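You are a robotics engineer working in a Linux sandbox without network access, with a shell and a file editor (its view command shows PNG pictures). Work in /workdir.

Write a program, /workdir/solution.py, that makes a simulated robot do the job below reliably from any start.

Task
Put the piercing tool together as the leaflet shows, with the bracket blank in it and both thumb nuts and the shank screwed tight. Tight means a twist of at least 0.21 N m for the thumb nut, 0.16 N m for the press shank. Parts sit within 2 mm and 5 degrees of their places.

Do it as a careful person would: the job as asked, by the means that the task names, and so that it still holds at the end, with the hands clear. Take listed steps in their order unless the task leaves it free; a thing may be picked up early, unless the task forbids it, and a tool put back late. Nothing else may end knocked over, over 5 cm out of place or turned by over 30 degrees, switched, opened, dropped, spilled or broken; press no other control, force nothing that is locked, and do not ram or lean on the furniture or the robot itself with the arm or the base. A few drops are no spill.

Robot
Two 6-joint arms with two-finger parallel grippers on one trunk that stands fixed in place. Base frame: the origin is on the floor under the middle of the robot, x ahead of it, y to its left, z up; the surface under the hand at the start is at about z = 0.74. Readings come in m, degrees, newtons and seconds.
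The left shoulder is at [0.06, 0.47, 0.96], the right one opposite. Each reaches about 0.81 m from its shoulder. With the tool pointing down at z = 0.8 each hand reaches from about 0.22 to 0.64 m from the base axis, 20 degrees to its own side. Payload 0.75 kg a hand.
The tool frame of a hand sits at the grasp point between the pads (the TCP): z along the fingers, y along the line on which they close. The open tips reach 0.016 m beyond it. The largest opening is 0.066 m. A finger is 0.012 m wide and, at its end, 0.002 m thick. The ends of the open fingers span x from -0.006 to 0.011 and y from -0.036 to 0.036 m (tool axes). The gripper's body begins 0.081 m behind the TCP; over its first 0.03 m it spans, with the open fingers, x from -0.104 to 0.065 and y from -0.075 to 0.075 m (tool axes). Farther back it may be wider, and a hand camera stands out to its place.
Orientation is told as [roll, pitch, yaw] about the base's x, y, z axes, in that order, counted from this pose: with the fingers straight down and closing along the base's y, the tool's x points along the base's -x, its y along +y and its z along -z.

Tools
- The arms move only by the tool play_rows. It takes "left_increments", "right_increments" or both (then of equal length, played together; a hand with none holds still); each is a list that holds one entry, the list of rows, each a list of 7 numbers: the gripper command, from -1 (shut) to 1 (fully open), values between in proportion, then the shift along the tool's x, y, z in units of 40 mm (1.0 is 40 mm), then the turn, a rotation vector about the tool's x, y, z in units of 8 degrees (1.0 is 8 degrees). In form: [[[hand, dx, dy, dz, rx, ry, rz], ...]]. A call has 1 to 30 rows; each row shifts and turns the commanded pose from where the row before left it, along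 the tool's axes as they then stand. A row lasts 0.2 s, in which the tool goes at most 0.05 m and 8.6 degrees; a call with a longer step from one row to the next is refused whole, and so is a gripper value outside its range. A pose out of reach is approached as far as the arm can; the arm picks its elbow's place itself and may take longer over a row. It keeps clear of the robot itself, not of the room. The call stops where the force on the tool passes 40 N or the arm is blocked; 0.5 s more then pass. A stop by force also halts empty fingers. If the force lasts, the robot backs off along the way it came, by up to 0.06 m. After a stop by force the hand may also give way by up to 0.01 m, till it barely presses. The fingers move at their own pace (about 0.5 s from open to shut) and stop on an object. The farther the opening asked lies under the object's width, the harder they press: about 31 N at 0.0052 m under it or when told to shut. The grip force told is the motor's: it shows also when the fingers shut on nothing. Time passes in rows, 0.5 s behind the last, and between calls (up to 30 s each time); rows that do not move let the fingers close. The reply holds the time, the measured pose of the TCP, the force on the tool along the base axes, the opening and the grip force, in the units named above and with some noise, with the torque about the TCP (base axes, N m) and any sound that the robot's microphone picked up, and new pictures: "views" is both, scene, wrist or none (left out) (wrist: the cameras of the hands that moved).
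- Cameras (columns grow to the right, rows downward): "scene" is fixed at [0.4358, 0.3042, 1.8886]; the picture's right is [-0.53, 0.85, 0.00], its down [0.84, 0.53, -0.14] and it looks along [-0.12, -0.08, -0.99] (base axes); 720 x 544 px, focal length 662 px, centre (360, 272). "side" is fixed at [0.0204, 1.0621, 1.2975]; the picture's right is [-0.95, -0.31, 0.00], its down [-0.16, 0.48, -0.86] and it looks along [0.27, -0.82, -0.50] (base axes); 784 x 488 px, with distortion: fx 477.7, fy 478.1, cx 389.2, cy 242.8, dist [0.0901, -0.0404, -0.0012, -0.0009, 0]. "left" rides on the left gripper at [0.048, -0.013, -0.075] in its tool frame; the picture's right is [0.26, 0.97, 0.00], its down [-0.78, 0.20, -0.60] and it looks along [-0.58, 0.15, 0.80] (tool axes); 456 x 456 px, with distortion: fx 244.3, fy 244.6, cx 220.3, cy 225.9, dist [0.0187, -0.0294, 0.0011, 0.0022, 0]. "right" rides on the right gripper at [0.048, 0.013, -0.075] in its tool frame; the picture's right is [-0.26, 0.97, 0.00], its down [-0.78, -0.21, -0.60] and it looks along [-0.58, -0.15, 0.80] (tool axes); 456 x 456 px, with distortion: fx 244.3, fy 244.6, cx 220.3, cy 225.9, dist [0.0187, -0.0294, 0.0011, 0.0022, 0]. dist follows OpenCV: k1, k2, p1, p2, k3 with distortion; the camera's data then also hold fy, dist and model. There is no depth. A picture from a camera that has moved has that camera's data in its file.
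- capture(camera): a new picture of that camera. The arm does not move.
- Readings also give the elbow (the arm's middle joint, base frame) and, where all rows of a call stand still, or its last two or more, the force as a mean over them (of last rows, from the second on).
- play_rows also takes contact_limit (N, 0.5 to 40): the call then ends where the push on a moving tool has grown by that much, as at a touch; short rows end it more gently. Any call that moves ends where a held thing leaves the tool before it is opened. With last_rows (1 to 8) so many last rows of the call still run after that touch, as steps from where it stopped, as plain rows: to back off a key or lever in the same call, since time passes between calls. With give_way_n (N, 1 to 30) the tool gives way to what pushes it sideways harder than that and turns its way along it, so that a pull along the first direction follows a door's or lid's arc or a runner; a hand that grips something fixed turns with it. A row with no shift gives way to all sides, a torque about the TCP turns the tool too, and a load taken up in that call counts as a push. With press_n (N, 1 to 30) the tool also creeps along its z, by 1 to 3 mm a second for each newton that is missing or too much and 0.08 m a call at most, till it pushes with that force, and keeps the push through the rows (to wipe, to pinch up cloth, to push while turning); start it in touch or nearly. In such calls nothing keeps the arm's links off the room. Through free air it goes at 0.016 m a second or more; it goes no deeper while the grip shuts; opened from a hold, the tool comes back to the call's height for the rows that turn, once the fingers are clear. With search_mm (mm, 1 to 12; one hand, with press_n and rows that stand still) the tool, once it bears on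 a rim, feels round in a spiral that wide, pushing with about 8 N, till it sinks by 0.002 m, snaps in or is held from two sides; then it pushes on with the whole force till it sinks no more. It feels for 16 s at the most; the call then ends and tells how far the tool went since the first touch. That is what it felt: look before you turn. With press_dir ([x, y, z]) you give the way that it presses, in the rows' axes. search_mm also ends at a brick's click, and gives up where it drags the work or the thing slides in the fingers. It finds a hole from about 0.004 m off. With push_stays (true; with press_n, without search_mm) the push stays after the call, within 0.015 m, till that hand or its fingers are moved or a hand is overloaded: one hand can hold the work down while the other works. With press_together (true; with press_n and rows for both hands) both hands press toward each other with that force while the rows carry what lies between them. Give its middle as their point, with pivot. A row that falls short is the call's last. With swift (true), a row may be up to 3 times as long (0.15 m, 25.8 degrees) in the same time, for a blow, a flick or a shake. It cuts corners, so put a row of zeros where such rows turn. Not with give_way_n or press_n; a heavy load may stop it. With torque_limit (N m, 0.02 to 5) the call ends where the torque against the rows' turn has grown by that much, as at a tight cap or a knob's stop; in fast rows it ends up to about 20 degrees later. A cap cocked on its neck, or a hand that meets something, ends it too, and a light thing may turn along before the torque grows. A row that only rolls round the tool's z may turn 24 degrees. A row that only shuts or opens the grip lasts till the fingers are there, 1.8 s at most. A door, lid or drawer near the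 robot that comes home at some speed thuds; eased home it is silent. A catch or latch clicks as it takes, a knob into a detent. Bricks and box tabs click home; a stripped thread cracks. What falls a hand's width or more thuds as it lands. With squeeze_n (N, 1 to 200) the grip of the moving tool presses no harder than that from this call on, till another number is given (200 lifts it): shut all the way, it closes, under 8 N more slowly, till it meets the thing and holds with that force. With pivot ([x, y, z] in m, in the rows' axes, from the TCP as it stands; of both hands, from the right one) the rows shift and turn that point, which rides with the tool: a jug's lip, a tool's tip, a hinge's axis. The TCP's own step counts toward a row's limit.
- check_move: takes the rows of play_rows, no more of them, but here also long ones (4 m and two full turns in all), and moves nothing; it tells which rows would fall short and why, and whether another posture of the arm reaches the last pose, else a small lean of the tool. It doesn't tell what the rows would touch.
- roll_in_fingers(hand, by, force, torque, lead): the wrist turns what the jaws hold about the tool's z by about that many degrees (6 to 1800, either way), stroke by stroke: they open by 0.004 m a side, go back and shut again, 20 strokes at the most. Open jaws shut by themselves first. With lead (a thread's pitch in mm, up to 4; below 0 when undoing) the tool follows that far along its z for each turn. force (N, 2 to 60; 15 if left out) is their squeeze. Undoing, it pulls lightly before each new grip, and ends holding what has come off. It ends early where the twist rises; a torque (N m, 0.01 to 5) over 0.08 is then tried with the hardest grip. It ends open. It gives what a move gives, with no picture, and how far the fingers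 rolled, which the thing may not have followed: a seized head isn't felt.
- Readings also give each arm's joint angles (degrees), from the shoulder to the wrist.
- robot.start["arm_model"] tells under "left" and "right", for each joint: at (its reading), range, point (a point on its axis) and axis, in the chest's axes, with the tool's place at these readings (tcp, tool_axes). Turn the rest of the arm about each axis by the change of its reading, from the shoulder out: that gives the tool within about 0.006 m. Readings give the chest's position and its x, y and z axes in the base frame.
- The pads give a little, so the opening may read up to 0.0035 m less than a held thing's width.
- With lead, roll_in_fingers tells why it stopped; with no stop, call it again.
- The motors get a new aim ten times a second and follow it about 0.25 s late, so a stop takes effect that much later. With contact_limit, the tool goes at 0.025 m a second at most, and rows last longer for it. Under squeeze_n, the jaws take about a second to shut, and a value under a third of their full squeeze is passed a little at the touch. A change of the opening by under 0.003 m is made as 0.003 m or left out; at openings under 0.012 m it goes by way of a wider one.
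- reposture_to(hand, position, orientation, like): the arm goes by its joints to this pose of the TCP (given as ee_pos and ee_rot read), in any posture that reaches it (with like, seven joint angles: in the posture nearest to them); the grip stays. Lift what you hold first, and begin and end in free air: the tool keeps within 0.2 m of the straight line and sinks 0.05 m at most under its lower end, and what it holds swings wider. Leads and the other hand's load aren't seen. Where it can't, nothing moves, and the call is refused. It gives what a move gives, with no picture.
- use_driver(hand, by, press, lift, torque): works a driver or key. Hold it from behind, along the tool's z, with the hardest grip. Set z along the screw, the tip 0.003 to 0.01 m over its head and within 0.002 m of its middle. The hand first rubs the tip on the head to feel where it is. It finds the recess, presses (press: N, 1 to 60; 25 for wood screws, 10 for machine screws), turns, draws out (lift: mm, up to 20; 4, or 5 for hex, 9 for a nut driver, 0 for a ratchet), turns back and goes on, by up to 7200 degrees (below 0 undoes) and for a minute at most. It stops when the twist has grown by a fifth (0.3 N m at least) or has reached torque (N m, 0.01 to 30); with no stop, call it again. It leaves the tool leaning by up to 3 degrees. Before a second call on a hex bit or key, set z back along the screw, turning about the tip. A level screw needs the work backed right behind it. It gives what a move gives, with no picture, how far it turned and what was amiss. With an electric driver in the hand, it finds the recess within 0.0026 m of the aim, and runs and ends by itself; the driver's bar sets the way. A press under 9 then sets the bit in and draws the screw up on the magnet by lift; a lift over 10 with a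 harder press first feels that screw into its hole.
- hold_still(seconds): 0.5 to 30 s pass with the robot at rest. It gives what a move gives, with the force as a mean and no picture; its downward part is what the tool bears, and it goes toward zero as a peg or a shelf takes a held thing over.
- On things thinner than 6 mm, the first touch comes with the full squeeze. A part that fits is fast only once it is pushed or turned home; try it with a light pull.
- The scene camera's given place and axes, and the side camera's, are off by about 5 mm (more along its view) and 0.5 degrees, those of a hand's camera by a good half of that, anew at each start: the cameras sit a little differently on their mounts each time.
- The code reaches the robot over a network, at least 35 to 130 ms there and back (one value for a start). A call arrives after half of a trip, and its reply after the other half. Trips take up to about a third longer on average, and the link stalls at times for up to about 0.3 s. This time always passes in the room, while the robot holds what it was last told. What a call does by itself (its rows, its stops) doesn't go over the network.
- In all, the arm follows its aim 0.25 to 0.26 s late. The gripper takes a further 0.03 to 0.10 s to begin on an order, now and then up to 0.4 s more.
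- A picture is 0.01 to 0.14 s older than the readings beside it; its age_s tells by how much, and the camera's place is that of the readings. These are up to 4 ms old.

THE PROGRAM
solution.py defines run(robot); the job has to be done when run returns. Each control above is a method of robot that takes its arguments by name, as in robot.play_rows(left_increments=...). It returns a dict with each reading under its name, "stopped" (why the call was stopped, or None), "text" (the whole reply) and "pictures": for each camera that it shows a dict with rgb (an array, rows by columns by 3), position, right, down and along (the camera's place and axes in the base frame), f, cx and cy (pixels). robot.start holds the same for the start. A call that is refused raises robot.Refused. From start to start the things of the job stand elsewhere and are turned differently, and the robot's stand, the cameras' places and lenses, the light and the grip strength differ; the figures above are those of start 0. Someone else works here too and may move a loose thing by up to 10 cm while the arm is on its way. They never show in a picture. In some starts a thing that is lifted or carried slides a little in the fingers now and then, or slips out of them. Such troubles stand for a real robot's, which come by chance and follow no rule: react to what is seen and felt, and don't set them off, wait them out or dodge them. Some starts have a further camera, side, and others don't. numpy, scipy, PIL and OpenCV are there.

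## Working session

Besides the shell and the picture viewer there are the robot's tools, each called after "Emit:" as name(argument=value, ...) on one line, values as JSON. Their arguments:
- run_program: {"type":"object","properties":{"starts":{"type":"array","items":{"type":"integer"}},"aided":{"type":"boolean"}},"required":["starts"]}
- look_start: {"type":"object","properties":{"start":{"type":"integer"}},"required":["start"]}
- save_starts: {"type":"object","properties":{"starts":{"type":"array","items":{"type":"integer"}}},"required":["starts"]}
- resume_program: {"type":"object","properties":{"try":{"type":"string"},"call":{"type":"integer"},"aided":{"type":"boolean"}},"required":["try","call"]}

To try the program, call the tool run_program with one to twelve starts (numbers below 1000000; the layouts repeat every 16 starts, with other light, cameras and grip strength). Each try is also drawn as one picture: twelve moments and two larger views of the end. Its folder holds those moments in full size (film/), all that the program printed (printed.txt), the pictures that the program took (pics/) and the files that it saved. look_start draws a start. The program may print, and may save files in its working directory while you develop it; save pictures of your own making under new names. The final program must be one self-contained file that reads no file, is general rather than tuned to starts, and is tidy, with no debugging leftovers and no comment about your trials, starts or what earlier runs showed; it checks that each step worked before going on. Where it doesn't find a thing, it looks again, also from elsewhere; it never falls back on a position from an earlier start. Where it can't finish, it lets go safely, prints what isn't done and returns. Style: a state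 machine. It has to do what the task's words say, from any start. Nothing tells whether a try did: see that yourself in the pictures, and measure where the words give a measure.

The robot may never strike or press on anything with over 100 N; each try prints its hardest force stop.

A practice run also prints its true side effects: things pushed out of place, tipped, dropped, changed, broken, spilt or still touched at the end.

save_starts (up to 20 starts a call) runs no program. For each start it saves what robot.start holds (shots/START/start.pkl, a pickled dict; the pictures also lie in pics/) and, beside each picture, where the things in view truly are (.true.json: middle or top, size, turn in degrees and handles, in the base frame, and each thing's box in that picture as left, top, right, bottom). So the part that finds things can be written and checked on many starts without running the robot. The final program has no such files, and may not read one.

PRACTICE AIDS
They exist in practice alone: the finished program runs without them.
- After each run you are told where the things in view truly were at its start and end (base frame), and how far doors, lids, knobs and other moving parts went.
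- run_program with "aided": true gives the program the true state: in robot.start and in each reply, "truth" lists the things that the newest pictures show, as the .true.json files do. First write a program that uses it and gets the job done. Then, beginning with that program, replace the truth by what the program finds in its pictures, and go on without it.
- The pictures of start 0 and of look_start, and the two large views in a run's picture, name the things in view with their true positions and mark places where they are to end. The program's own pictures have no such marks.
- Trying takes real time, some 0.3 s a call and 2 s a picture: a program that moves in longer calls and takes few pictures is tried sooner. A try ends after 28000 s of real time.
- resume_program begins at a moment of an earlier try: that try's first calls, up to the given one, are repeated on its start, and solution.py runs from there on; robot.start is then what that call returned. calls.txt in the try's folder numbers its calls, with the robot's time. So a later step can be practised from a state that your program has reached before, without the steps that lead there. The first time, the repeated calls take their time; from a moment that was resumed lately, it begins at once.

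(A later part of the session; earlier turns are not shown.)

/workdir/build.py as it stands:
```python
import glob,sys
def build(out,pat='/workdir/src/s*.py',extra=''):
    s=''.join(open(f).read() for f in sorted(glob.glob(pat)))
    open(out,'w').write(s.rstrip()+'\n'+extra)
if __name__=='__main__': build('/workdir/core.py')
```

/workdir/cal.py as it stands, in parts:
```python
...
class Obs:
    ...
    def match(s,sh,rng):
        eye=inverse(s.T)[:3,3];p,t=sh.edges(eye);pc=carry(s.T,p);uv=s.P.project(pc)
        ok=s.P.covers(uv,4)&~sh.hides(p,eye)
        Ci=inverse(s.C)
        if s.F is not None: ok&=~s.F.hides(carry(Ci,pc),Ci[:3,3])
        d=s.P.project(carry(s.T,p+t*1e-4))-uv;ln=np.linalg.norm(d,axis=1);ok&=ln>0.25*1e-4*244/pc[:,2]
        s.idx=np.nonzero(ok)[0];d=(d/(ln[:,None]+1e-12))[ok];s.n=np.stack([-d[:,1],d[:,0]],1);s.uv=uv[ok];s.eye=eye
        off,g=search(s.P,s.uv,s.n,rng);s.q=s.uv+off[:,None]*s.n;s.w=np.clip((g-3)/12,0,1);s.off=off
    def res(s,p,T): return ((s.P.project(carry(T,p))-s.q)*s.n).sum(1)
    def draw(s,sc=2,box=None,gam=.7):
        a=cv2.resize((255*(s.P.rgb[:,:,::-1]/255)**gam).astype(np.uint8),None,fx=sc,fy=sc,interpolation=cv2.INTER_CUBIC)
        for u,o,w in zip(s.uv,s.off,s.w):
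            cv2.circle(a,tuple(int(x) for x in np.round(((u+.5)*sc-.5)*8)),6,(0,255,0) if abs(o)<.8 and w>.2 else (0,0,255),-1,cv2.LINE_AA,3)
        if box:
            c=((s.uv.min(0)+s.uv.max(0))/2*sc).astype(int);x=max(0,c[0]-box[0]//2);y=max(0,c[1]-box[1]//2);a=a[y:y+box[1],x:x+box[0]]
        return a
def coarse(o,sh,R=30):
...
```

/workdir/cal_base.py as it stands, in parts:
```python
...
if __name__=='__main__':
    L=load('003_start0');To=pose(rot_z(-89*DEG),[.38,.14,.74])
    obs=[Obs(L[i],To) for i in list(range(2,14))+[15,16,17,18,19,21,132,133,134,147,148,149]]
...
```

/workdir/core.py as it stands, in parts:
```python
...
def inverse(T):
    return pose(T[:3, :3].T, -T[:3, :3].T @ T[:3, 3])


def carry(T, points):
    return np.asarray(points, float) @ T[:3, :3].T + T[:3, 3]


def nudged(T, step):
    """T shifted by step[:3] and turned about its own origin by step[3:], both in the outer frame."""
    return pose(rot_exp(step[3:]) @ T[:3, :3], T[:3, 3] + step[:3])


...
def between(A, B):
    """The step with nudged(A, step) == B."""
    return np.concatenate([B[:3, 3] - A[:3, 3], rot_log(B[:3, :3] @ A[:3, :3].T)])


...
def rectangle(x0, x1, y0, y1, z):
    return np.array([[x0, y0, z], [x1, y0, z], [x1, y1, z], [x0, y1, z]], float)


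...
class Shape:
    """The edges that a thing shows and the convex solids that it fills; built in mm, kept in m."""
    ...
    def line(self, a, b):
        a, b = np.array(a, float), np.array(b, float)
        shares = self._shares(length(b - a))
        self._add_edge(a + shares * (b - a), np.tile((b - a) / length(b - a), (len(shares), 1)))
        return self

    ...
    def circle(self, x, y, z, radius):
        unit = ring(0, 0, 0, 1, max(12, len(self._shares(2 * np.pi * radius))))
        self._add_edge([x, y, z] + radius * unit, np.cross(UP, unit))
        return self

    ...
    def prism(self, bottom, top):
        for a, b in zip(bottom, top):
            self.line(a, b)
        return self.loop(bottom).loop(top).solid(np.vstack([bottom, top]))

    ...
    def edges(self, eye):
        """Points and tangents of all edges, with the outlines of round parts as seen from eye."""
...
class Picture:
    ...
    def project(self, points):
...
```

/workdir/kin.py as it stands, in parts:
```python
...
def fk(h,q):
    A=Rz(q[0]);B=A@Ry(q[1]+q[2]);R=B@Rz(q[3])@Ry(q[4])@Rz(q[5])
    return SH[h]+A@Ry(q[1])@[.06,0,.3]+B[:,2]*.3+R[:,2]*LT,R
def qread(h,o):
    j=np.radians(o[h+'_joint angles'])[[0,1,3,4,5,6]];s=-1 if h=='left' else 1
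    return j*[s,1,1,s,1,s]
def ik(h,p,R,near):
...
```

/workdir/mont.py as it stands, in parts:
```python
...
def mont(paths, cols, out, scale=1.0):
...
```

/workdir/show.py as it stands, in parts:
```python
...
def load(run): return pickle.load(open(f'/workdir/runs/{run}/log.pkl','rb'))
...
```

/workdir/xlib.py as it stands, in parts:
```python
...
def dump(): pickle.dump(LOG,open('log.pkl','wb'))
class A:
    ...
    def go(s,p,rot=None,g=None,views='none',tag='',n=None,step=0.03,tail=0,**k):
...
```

View /workdir/v/a.png

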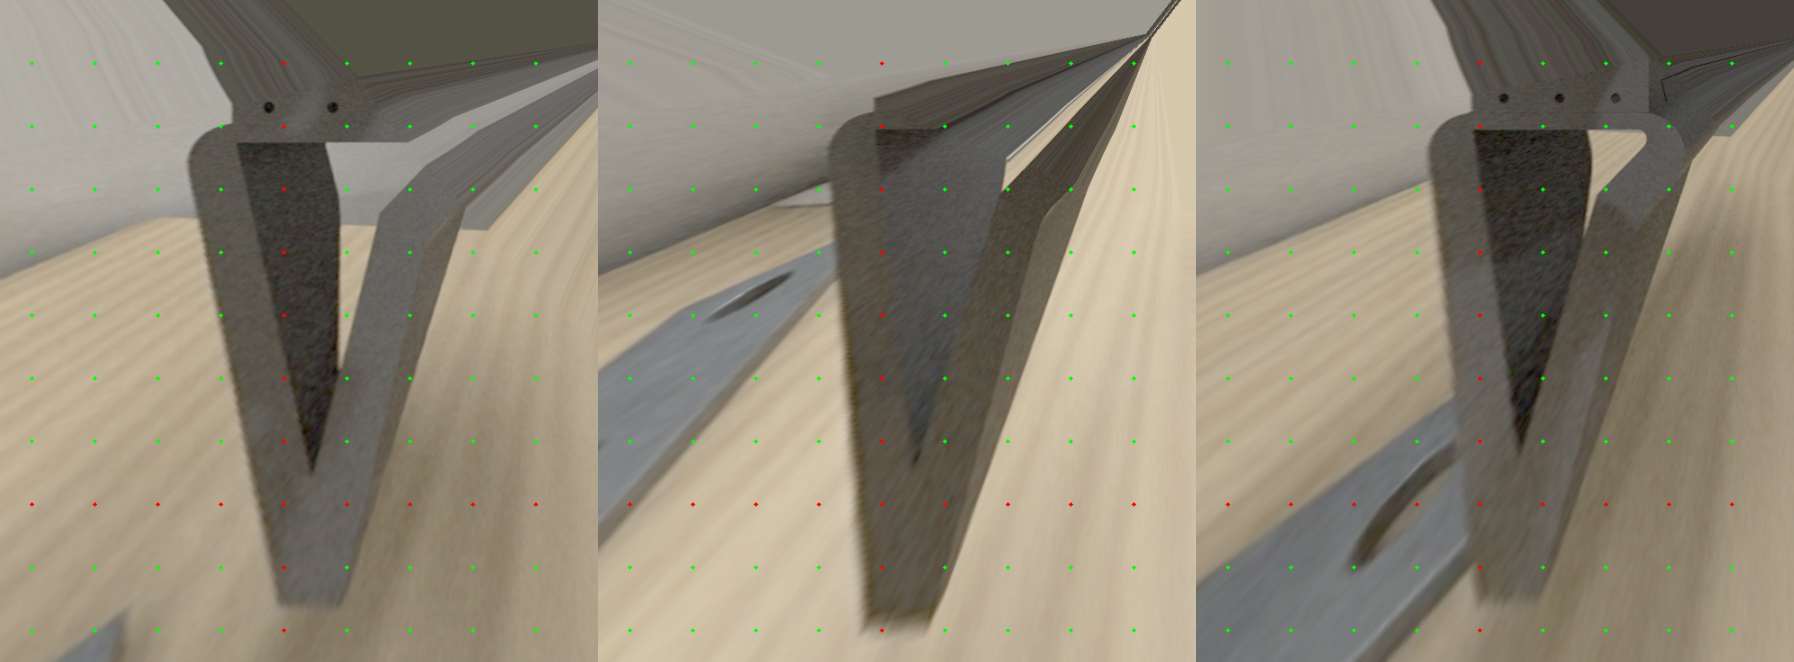

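```bash
cd /workdir; cat > cal_finger.py <<'E'
from cal import *
import pickle
def finger(op,xa,xb,zt,xc,xd,t0,t1,y0,y1,wx,wz,wa,wb):
    s=Shape(2)
    for g in (1,-1):
        y=op*500
        s.prism(rectangle(xc,xd,g*(y+y1),g*(y+t1),-35),rectangle(xa,xb,g*(y+y0),g*(y+t0),zt))
        n=len(s.points);keep=s.points[:,2]>-34.5e-3;s.points=s.points[keep];s.tangents=s.tangents[keep]
        yy=lambda z:g*(y+y0+(y1-y0)*(zt-z)/(zt+35))
        s.line((wx,yy(wz),wz),(wa,yy(-35),-35)).line((wx,yy(wz),wz),(wb,yy(-35),-35))
    return s
par=dict(xa=-1.5,xb=8,zt=17,xc=-9.5,xd=21.5,t0=2,t1=17,y0=0,y1=0,wx=5,wz=-5.5,wa=-1,wb=13)
L=load('003_start0');groups=[]
for s in range(16):
    d=pickle.load(open(f'shots/{s}/start.pkl','rb'))
    for h in ('left','right'):
        ls=[dict(h=h,o=d)]
        if s==0 and h=='left': ls+=[L[i] for i in (49,50,51,52,53)]
        g=[Obs(l,np.eye(4)) for l in ls]
        for o in g: o.F=None;o.T=g[0].C.copy()
        groups.append(g)
Cs=np.array([between(inverse(groups[i%2][0].C),inverse(g[0].C)) for i,g in enumerate(groups)]);print('told spread',Cs.std(0)*[1e3,1e3,1e3,57,57,57],'f',sorted(set(g[0].P.focal[0] for g in groups)),set(tuple(g[0].P.centre) for g in groups))
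X=[np.zeros(6) for g in groups];free=list(par);K=len(free)
sh=finger(.066,**par)
for g,x in zip(groups,X):
    o=g[0];best=None
    o.T0=o.T.copy();coarse(o,sh,14);x[:]=between(inverse(o.C),inverse(o.T));x[3:]=0
    # translation only
    p=sh.edges(o.eye)[0][o.idx];tg=o.P.project(carry(o.T,p))
    from scipy.optimize import least_squares
    x[:3]=least_squares(lambda v:np.r_[(o.P.project(carry(inverse(nudged(inverse(o.C),np.r_[v,0,0,0])),p))-tg).ravel(),v/.0005],np.zeros(3)).x
for it,rng in enumerate((7,6,5,4,4,3,3,2,2,1.5,1.5)):
    N=K+6*len(groups);H=np.zeros((N,N));b=np.zeros(N);rms=[]
    cache={}
    for i,g in enumerate(groups):
        for o in g:
            if o.op not in cache: cache[o.op]=(finger(o.op,**par),[finger(o.op,**{**par,k:par[k]+1e-3}) for k in free])
            sh,shs=cache[o.op];TT=lambda x:inverse(nudged(inverse(g[0].C),x))
            o.T=TT(X[i]);o.match(sh,rng);p=sh.edges(o.eye)[0][o.idx];r=o.res(p,o.T)
            J=np.stack([(o.res(x.edges(o.eye)[0][o.idx],o.T)-r)/1e-3 for x in shs]+[(o.res(p,TT(X[i]+1e-6*e))-r)/1e-6 for e in np.eye(6)],1)
            w=o.w/(1+(r/(.35*rng))**2)**2;ix=np.r_[np.arange(K),K+6*i+np.arange(6)]
            H[np.ix_(ix,ix)]+=J.T@(J*w[:,None]);b[ix]+=J.T@(w*r);rms.append(np.sqrt((w*r*r).sum()/w.sum()))
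        W=1/np.array([.002]*3+[.004]*3)**2;ii=ix[K:];H[ii,ii]+=W;b[ii]+=W*X[i]
    for j in range(K):H[j,j]+=.1
    d=-np.linalg.solve(H,b)
    for j,k in enumerate(free): par[k]+=d[j]
    for i in range(len(groups)): X[i]+=d[K+6*i:K+6*i+6]
print({k:round(float(v),2) for k,v in par.items()},np.round(rms,2))
X=np.array(X)*[1e3,1e3,1e3,57.3,57.3,57.3];print(X[:12]);print(X[0::2].mean(0),X[1::2].mean(0),X.std(0))
mont([o.draw(1.5,(600,400)) for o in (groups[0][0],groups[0][3],groups[0][4],groups[1][0],groups[5][0],groups[8][0])],3,'v/a.png')
E
python3 cal_finger.py
```

```text
told spread [0.62 0.5  0.37 0.04 0.05 0.06] f [np.float64(244.3)] {(np.float64(219.8), np.float64(225.4))}
{'xa': -1.94, 'xb': 8.42, 'zt': 16.54, 'xc': -20.08, 'xd': 18.04, 't0': -0.02, 't1': 25.33, 'y0': -0.04, 'y1': 4.89, 'wx': 1.91, 'wz': -1.38, 'wa': -10.01, 'wb': 8.64} [0.18 0.16 0.2  0.22 0.24 0.28 0.17 0.18 0.2  0.35 0.19 0.17 0.18 0.16 0.19 0.17 0.19 0.34 0.18 0.17 0.16 0.17 0.17 0.17 0.19 0.31 0.17 0.18 0.17 0.17 0.17 0.15 0.18
 0.18 0.19 0.19 0.18]
[[-0.69 -0.65 -0.9  -0.09 -0.15 -0.06]
 [-1.08  0.06  2.06 -0.17 -0.    0.22]
 [-0.95 -1.91 -1.36  0.09 -0.22 -0.05]
 [ 0.4  -0.8  -0.32 -0.14 -0.06  0.19]
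 [-0.56 -2.21  0.89  0.32  0.06 -0.51]
 [-3.39  2.26  1.13 -0.03  0.1  -0.09]
 [ 1.94  1.9   1.22 -0.17  0.11 -0.09]
 [-0.37  1.3   0.34 -0.13 -0.13 -0.03]
 [ 0.49 -1.02  1.55  0.04  0.05  0.14]
 [ 1.87 -0.15  0.23 -0.19  0.12  0.12]
 [-0.39 -0.92  1.31 -0.01  0.05  0.18]
 [ 3.48  0.74 -3.17  0.02  0.16  0.  ]]
[-0.46 -0.74  0.26  0.05 -0.02 -0.07] [ 0.47  0.66 -0.27 -0.11  0.03  0.11] [1.93 1.77 2.14 0.14 0.11 0.2 ]
```

View /workdir/v/a.png

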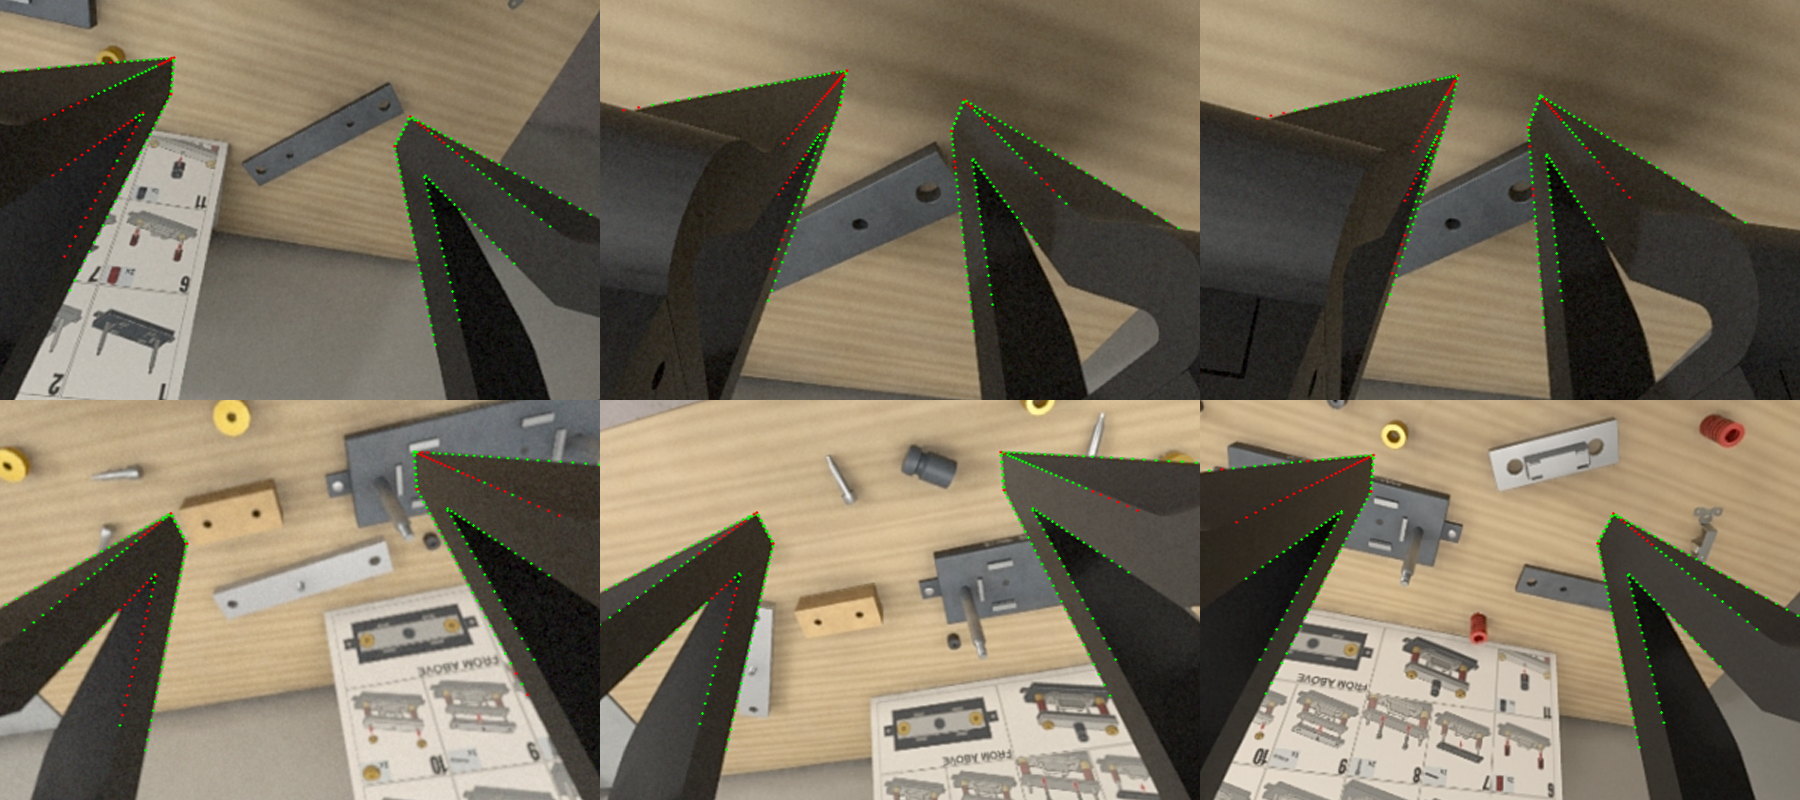

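```bash
cd /workdir; cat > solution.py <<'E'
import sys; sys.path.insert(0,'/workdir')
from xlib import *
import kin
def run(robot):
    rng=np.random.default_rng(1)
    L=A(robot,'left');R=A(robot,'right');out=[]
    def rows(a,qs,tail):
        r=[]
        for q in qs:
            p,Rn=kin.fk(a.h,q)
            r.append([1.,*(a.R.T@(p-a.p)/.04),*(np.degrees(Rot.from_matrix(a.R.T@Rn).as_rotvec())/8)]);a.p=p;a.R=Rn
        return [[[float(x) for x in y] for y in r+[[1,0,0,0,0,0,0]]*tail]]
    for pl,pr in (([.42,.12,.93],[.40,-.12,.92]),([.36,.42,.86],[.36,-.36,.86])):
        if pl[1]<.2: pl=[.40,.2,.93];pr=[.36,-.14,.92]
        L.go(pl,[0,0,0]);R.go(pr,[0,0,0])
        q0={a.h:kin.ik(a.h,a.p,a.R,kin.qread(a.h,a.last)) for a in (L,R)};qc=dict(q0)
        for k in range(44):
            mode='dither' if k>=32 else 'move'
            kw={}
            for a in (L,R):
                d=np.radians(rng.uniform(-1,1,6)*(2.0 if k%4==0 or k>=32 else 1.0))
                q=q0[a.h]+d if k%4==0 or k>=32 else qc[a.h]+d
                q=np.clip(q,q0[a.h]-np.radians(2.2),q0[a.h]+np.radians(2.2))
                qs=[(q+qc[a.h])/2,q]
                if mode=='dither':
                    amp=np.radians([.6,.9,.9,.6,.6,.8])*[1,1,-1,1,1,1]
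                    qs+=[q+amp*s for s in (1.3,-1.15,1,-.85,.7,-.55,.4,-.25)]+[q]
                kw[a.h+'_increments']=rows(a,qs,0);qc[a.h]=q
            o=robot.play_rows(**kw);o2=robot.hold_still(seconds=.5) if k%4==1 else None
            out.append((mode,pl,dict(qc),{k:v for k,v in o.items() if k!='pictures'},o2))
    pickle.dump(out,open('fr.pkl','wb'))
E
```

```text
(no output)
```

Emit:
run_program(starts=[1,5,9])

```text
start 1: the program ran to its end; ended at 167 s after 114 calls; force stops 0; side effects: none; picture: runs/004_start1/film.png
truly, at the start (base frame, m): die plate middle [0.242, 0.328, 0.759], turned 105.0 degrees; bracket blank middle [0.329, 0.532, 0.75], turned -178.0 degrees; punch plate middle [0.419, 0.331, 0.745], turned 14.0 degrees; top plate middle [0.486, -0.192, 0.753], turned 74.0 degrees; die bush middle [0.309, 0.42, 0.747], turned -71.0 degrees; brass spacer middle [0.496, 0.05, 0.75], turned 54.0 degrees; die spring middle [0.474, 0.148, 0.759], turned -61.0 degrees; piercing punch middle [0.254, -0.095, 0.745], turned -31.0 degrees; die bush middle [0.472, 0.429, 0.747], turned -152.0 degrees; brass spacer middle [0.277, 0.173, 0.75], turned 153.0 degrees; die spring middle [0.206, 0.114, 0.759], turned 156.0 degrees; piercing punch middle [0.353, -0.292, 0.745], turned -91.0 degrees; thumb nut middle [0.322, 0.021, 0.747], turned 81.0 degrees; thumb nut middle [0.309, -0.061, 0.747], turned -85.0 degrees; press shank middle [0.388, -0.163, 0.753], turned -101.0 degrees; leaflet middle [0.614, 0.139, 0.883], turned -89.0 degrees
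truly, at the end (base frame, m): die plate middle [0.242, 0.328, 0.759], turned 105.0 degrees; bracket blank middle [0.329, 0.532, 0.75], turned -178.0 degrees; punch plate middle [0.419, 0.331, 0.745], turned 14.0 degrees; top plate middle [0.486, -0.192, 0.753], turned 74.0 degrees; die bush middle [0.309, 0.42, 0.747], turned -71.0 degrees; brass spacer middle [0.496, 0.05, 0.75], turned 54.0 degrees; die spring middle [0.474, 0.148, 0.759], turned -61.0 degrees; piercing punch middle [0.254, -0.095, 0.745], turned -31.0 degrees; die bush middle [0.472, 0.429, 0.747], turned -152.0 degrees; brass spacer middle [0.277, 0.173, 0.75], turned 153.0 degrees; die spring middle [0.206, 0.114, 0.759], turned 156.0 degrees; piercing punch middle [0.353, -0.292, 0.745], turned -91.0 degrees; thumb nut middle [0.322, 0.021, 0.747], turned 81.0 degrees; thumb nut middle [0.309, -0.061, 0.747], turned -85.0 degrees; press shank middle [0.388, -0.163, 0.753], turned -101.0 degrees; leaflet middle [0.614, 0.139, 0.883], turned -89.0 degrees
1  left cmd [0.4  0.2  0.93] [0. 0. 0.] err [-1.5  5.4  0.3] [ 0.5  0.4 -0.1] [-2.7, 1.9, -0.4] 0.0659 None 2.2 [] 1.2s
2  right cmd [ 0.36 -0.14  0.92] [0. 0. 0.] err [ 0.5  2.6 -3.2] [-0.4  0.6 -0.2] [2.9, 3.2, -0.7] 0.0659 None 3.9 [] 0.8s
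3  left cmd [0.36 0.42 0.86] [0. 0. 0.] err [ 1.1 -1.3 -1.2] [ 0.1  0.4 -0.1] [3.2, -0.4, -0.7] 0.0659 None 85.4 [] 1.0s
4  right cmd [ 0.36 -0.36  0.86] [0. 0. 0.] err [-0.6  3.7 -1.8] [0.6 0.3 0.1] [4.0, 1.6, -1.1] 0.0659 None 87.6 [] 1.5s

start 5: the program ran to its end; ended at 163 s after 114 calls; force stops 0; side effects: none; picture: runs/004_start5/film.png
truly, at the start (base frame, m): die plate middle [0.394, 0.415, 0.759], turned -179.0 degrees; bracket blank middle [0.449, 0.646, 0.75], turned -106.0 degrees; punch plate middle [0.587, 0.437, 0.745], turned -91.0 degrees; top plate middle [0.579, -0.225, 0.753], turned 102.0 degrees; die bush middle [0.306, 0.199, 0.747], turned 28.0 degrees; brass spacer middle [0.575, 0.232, 0.75], turned -73.0 degrees; die spring middle [0.402, 0.251, 0.759], turned 43.0 degrees; piercing punch middle [0.577, 0.139, 0.745], turned -141.0 degrees; die bush middle [0.457, 0.315, 0.747], turned -17.0 degrees; brass spacer middle [0.495, 0.411, 0.75], turned 127.0 degrees; die spring middle [0.511, 0.345, 0.759], turned -114.0 degrees; piercing punch middle [0.374, 0.032, 0.745], turned 17.0 degrees; thumb nut middle [0.378, -0.128, 0.747], turned 144.0 degrees; thumb nut middle [0.485, -0.255, 0.747], turned -152.0 degrees; press shank middle [0.408, -0.287, 0.753], turned 12.0 degrees; leaflet middle [0.714, 0.155, 0.883], turned -90.0 degrees
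truly, at the end (base frame, m): die plate middle [0.394, 0.415, 0.759], turned -179.0 degrees; bracket blank middle [0.449, 0.646, 0.75], turned -106.0 degrees; punch plate middle [0.587, 0.437, 0.745], turned -91.0 degrees; top plate middle [0.579, -0.225, 0.753], turned 102.0 degrees; die bush middle [0.306, 0.199, 0.747], turned 28.0 degrees; brass spacer middle [0.575, 0.232, 0.75], turned -73.0 degrees; die spring middle [0.402, 0.251, 0.759], turned 43.0 degrees; piercing punch middle [0.577, 0.139, 0.745], turned -141.0 degrees; die bush middle [0.457, 0.315, 0.747], turned -17.0 degrees; brass spacer middle [0.495, 0.411, 0.75], turned 127.0 degrees; die spring middle [0.511, 0.345, 0.759], turned -114.0 degrees; piercing punch middle [0.374, 0.032, 0.745], turned 17.0 degrees; thumb nut middle [0.378, -0.128, 0.747], turned 144.0 degrees; thumb nut middle [0.485, -0.255, 0.747], turned -152.0 degrees; press shank middle [0.408, -0.287, 0.753], turned 12.0 degrees; leaflet middle [0.714, 0.155, 0.883], turned -90.0 degrees
1  left cmd [0.4  0.2  0.93] [0. 0. 0.] err [-1.4  5.   1. ] [ 0.4  0.1 -0.1] [-2.0, 2.4, -1.1] 0.066 None 2.0 [] 1.0s
2  right cmd [ 0.36 -0.14  0.92] [0. 0. 0.] err [ 0.7 -0.1 -0.7] [-0.3  0.2 -0.2] [3.4, 4.1, -0.1] 0.066 None 4.0 [] 1.0s
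3  left cmd [0.36 0.42 0.86] [0. 0. 0.] err [ 1.5 -2.5 -1.5] [0.  0.4 0.1] [3.6, -1.5, -1.5] 0.066 None 83.4 [] 1.3s
4  right cmd [ 0.36 -0.36  0.86] [0. 0. 0.] err [-0.5  4.5 -2.3] [ 0.7  0.7 -0.1] [3.4, 1.3, -0.9] 0.066 None 85.6 [] 1.1s

start 9: the program ran to its end; ended at 162 s after 114 calls; force stops 0; side effects: none; picture: runs/004_start9/film.png
truly, at the start (base frame, m): die plate middle [0.267, -0.016, 0.759], turned -94.0 degrees; bracket blank middle [0.375, 0.532, 0.75], turned -13.0 degrees; punch plate middle [0.457, 0.372, 0.745], turned -163.0 degrees; top plate middle [0.497, -0.042, 0.753], turned -103.0 degrees; die bush middle [0.387, -0.04, 0.747], turned -1.0 degrees; brass spacer middle [0.344, -0.057, 0.75], turned 93.0 degrees; die spring middle [0.424, 0.282, 0.759], turned 134.0 degrees; piercing punch middle [0.587, -0.169, 0.745], turned -74.0 degrees; die bush middle [0.463, 0.459, 0.747], turned -76.0 degrees; brass spacer middle [0.301, 0.23, 0.75], turned 16.0 degrees; die spring middle [0.509, 0.258, 0.759], turned 116.0 degrees; piercing punch middle [0.323, 0.126, 0.745], turned -166.0 degrees; thumb nut middle [0.438, -0.21, 0.747], turned -170.0 degrees; thumb nut middle [0.332, -0.187, 0.747], turned -101.0 degrees; press shank middle [0.685, -0.217, 0.753], turned -66.0 degrees; leaflet middle [0.664, 0.105, 0.883], turned -90.0 degrees
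truly, at the end (base frame, m): die plate middle [0.267, -0.016, 0.759], turned -94.0 degrees; bracket blank middle [0.375, 0.532, 0.75], turned -13.0 degrees; punch plate middle [0.457, 0.372, 0.745], turned -163.0 degrees; top plate middle [0.497, -0.042, 0.753], turned -103.0 degrees; die bush middle [0.387, -0.04, 0.747], turned -1.0 degrees; brass spacer middle [0.344, -0.057, 0.75], turned 93.0 degrees; die spring middle [0.424, 0.282, 0.759], turned 134.0 degrees; piercing punch middle [0.587, -0.169, 0.745], turned -74.0 degrees; die bush middle [0.463, 0.459, 0.747], turned -76.0 degrees; brass spacer middle [0.301, 0.23, 0.75], turned 16.0 degrees; die spring middle [0.509, 0.258, 0.759], turned 116.0 degrees; piercing punch middle [0.323, 0.126, 0.745], turned -166.0 degrees; thumb nut middle [0.438, -0.21, 0.747], turned -170.0 degrees; thumb nut middle [0.332, -0.187, 0.747], turned -101.0 degrees; press shank middle [0.685, -0.217, 0.753], turned -66.0 degrees; leaflet middle [0.664, 0.105, 0.883], turned -90.0 degrees
1  left cmd [0.4  0.2  0.93] [0. 0. 0.] err [-2.3 -0.2  0.8] [ 0.3  0.5 -0.2] [-3.7, 2.4, -1.1] 0.066 None 1.6 [] 0.8s
2  right cmd [ 0.36 -0.14  0.92] [0. 0. 0.] err [-2.6  3.1  5. ] [ 0.7 -0.4 -0.2] [-0.1, 0.4, 1.6] 0.066 None 3.4 [] 0.9s
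3  left cmd [0.36 0.42 0.86] [0. 0. 0.] err [ 0.4 -1.4 -2.4] [-0.4  0.4  0.2] [3.6, -1.2, -1.2] 0.066 None 82.8 [] 1.4s
4  right cmd [ 0.36 -0.36  0.86] [0. 0. 0.] err [-1.2  5.6 -2.4] [ 0.3  0.6 -0.3] [2.8, 0.8, -0.4] 0.066 None 85.0 [] 1.1s
```

```bash
cd /workdir; ls -la --time-style=full-iso runs/*/fr.pkl
```

```text
-rw-r--r-- 1 agent agent 223508 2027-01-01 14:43:41.034663498 +0000 runs/004_start1/fr.pkl
-rw-r--r-- 1 agent agent 223257 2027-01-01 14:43:35.558740895 +0000 runs/004_start5/fr.pkl
-rw-r--r-- 1 agent agent 223052 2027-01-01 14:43:35.514031549 +0000 runs/004_start9/fr.pkl
```

```bash
cd /workdir; cat > fr_an.py <<'E'
import pickle,sys,numpy as np,kin,cv2
np.set_printoptions(precision=2,suppress=True,linewidth=170)
W=np.zeros((900,1800,3),np.uint8)+255
for si,s in enumerate((1,5,9)):
    D=pickle.load(open(f'runs/004_start{s}/fr.pkl','rb'))
    for hi,h in enumerate(('left','right')):
        qm=lambda o:kin.ik(h,np.array(o[h+'_ee_pos']),kin.RR(o[h+'_ee_rot']),kin.qread(h,o))
        for part in (D[:44],D[44:]):
            C=np.degrees([d[2][h] for d in part]);M=np.degrees([qm(d[3]) for d in part]);E=M-C
            dM=np.diff(M,axis=0)[:31];Em=E[1:32];want=(C[1:]-M[:-1])[:31]
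            up=[Em[dM[:,j]>.2,j] for j in range(6)];dn=[Em[dM[:,j]<-.2,j] for j in range(6)]
            mu=np.array([u.mean() for u in up]);md=np.array([u.mean() for u in dn])
            creep=np.array([np.degrees(qm(d[4])-qm(d[3])) for d in part if d[4]])
            if si!=1: print(s,h,'half',(md-mu)/2,'bias',(md+mu)/2,'sd',np.array([(a.std()+b.std())/2 for a,b in zip(up,dn)]),'| dith',E[32:].mean(0),E[32:].std(0),'creep',np.sqrt((creep**2).mean(0)))
            if si==0 and part is not None:
                for j in range(6):
                    r=hi*2+(0 if part[0] is D[0] else 1);b=(md+mu)[j]/2
                    cv2.rectangle(W,(j*300,r*225),(j*300+299,r*225+224),(0,0,0));cv2.line(W,(j*300,r*225+112),(j*300+299,r*225+112),(200,200,200));cv2.line(W,(j*300+150,r*225),(j*300+150,r*225+224),(200,200,200))
                    for w,m in zip(want[:,j],dM[:,j]): cv2.circle(W,(int(j*300+150+(w+b)*60),int(r*225+112-m*60)),3,(255,0,0),-1)
cv2.imwrite('v/a.png',W)
print([round(b[3]['t']-a[3]['t'],1) for a,b in zip(D[:43],D[1:44])])
E
python3 fr_an.py
```

```text
1 left half [0.32 0.7  0.38 0.19 0.09 0.21] bias [-0.01  0.45 -0.05  0.33  0.21 -0.1 ] sd [0.08 0.13 0.18 0.15 0.2  0.14] | dith [ 0.14  0.63 -0.15  0.41  0.14 -0.08] [0.05 0.17 0.09 0.06 0.15 0.07] creep [0.03 0.03 0.05 0.05 0.05 0.05]
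1 left half [0.3  0.41 0.43 0.17 0.05 0.21] bias [ 0.03  0.2  -0.04 -0.26 -0.    0.16] sd [0.1  0.22 0.1  0.17 0.15 0.25] | dith [ 0.17  0.22  0.02 -0.25 -0.07  0.21] [0.06 0.1  0.09 0.08 0.11 0.16] creep [0.02 0.06 0.08 0.04 0.06 0.11]
1 right half [0.33 0.68 0.47 0.12 0.11 0.25] bias [-0.1  -0.09  0.29  0.23 -0.11 -0.18] sd [0.07 0.09 0.15 0.13 0.16 0.19] | dith [ 0.02 -0.    0.22  0.22 -0.17 -0.18] [0.08 0.16 0.13 0.14 0.11 0.13] creep [0.02 0.02 0.05 0.03 0.05 0.04]
1 right half [0.32 0.52 0.47 0.1  0.13 0.1 ] bias [-0.11 -0.11  0.35  1.07 -0.2  -0.73] sd [0.09 0.06 0.08 0.12 0.14 0.27] | dith [-0.   -0.11  0.32  1.02 -0.24 -0.8 ] [0.11 0.07 0.08 0.12 0.19 0.14] creep [0.02 0.02 0.06 0.14 0.07 0.06]
9 left half [0.23 0.64 0.29 0.16 0.12 0.23] bias [ 0.06  0.36 -0.1  -0.03  0.12  0.13] sd [0.11 0.16 0.3  0.11 0.26 0.12] | dith [ 0.05  0.4   0.02 -0.11 -0.02 -0.01] [0.09 0.18 0.23 0.12 0.13 0.1 ] creep [0.03 0.03 0.07 0.05 0.06 0.05]
9 left half [0.27 0.53 0.4  0.09 0.1  0.18] bias [-0.02  0.06  0.11 -0.86 -0.17  0.48] sd [0.12 0.15 0.1  0.14 0.17 0.13] | dith [ 0.08  0.17  0.26 -0.89 -0.21  0.61] [0.11 0.15 0.14 0.11 0.17 0.1 ] creep [0.05 0.03 0.06 0.09 0.06 0.1 ]
9 right half [ 0.35  0.62  0.3   0.11 -0.    0.31] bias [-0.02  0.27  0.02  0.33 -0.11 -0.19] sd [0.07 0.16 0.16 0.11 0.15 0.17] | dith [ 0.05  0.3   0.14  0.36 -0.11 -0.16] [0.08 0.16 0.17 0.07 0.18 0.14] creep [0.02 0.03 0.04 0.05 0.04 0.05]
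9 right half [0.32 0.54 0.44 0.03 0.05 0.12] bias [ 0.    0.21  0.26  1.13 -0.28 -0.57] sd [0.15 0.07 0.09 0.16 0.15 0.19] | dith [ 0.06  0.26  0.31  1.13 -0.29 -0.7 ] [0.09 0.12 0.1  0.12 0.14 0.14] creep [0.03 0.02 0.04 0.06 0.04 0.08]
[1.0, 2.1, 0.9, 1.2, 1.0, 2.1, 0.9, 1.2, 1.0, 2.1, 1.0, 1.1, 1.0, 2.2, 1.0, 0.9, 1.0, 2.1, 1.0, 1.0, 1.0, 2.0, 1.0, 0.9, 1.0, 2.0, 1.0, 1.0, 1.0, 2.0, 1.0, 2.8, 2.8, 3.9, 2.7, 2.8, 2.8, 3.8, 2.8, 2.8, 2.8, 3.8, 2.8]
```

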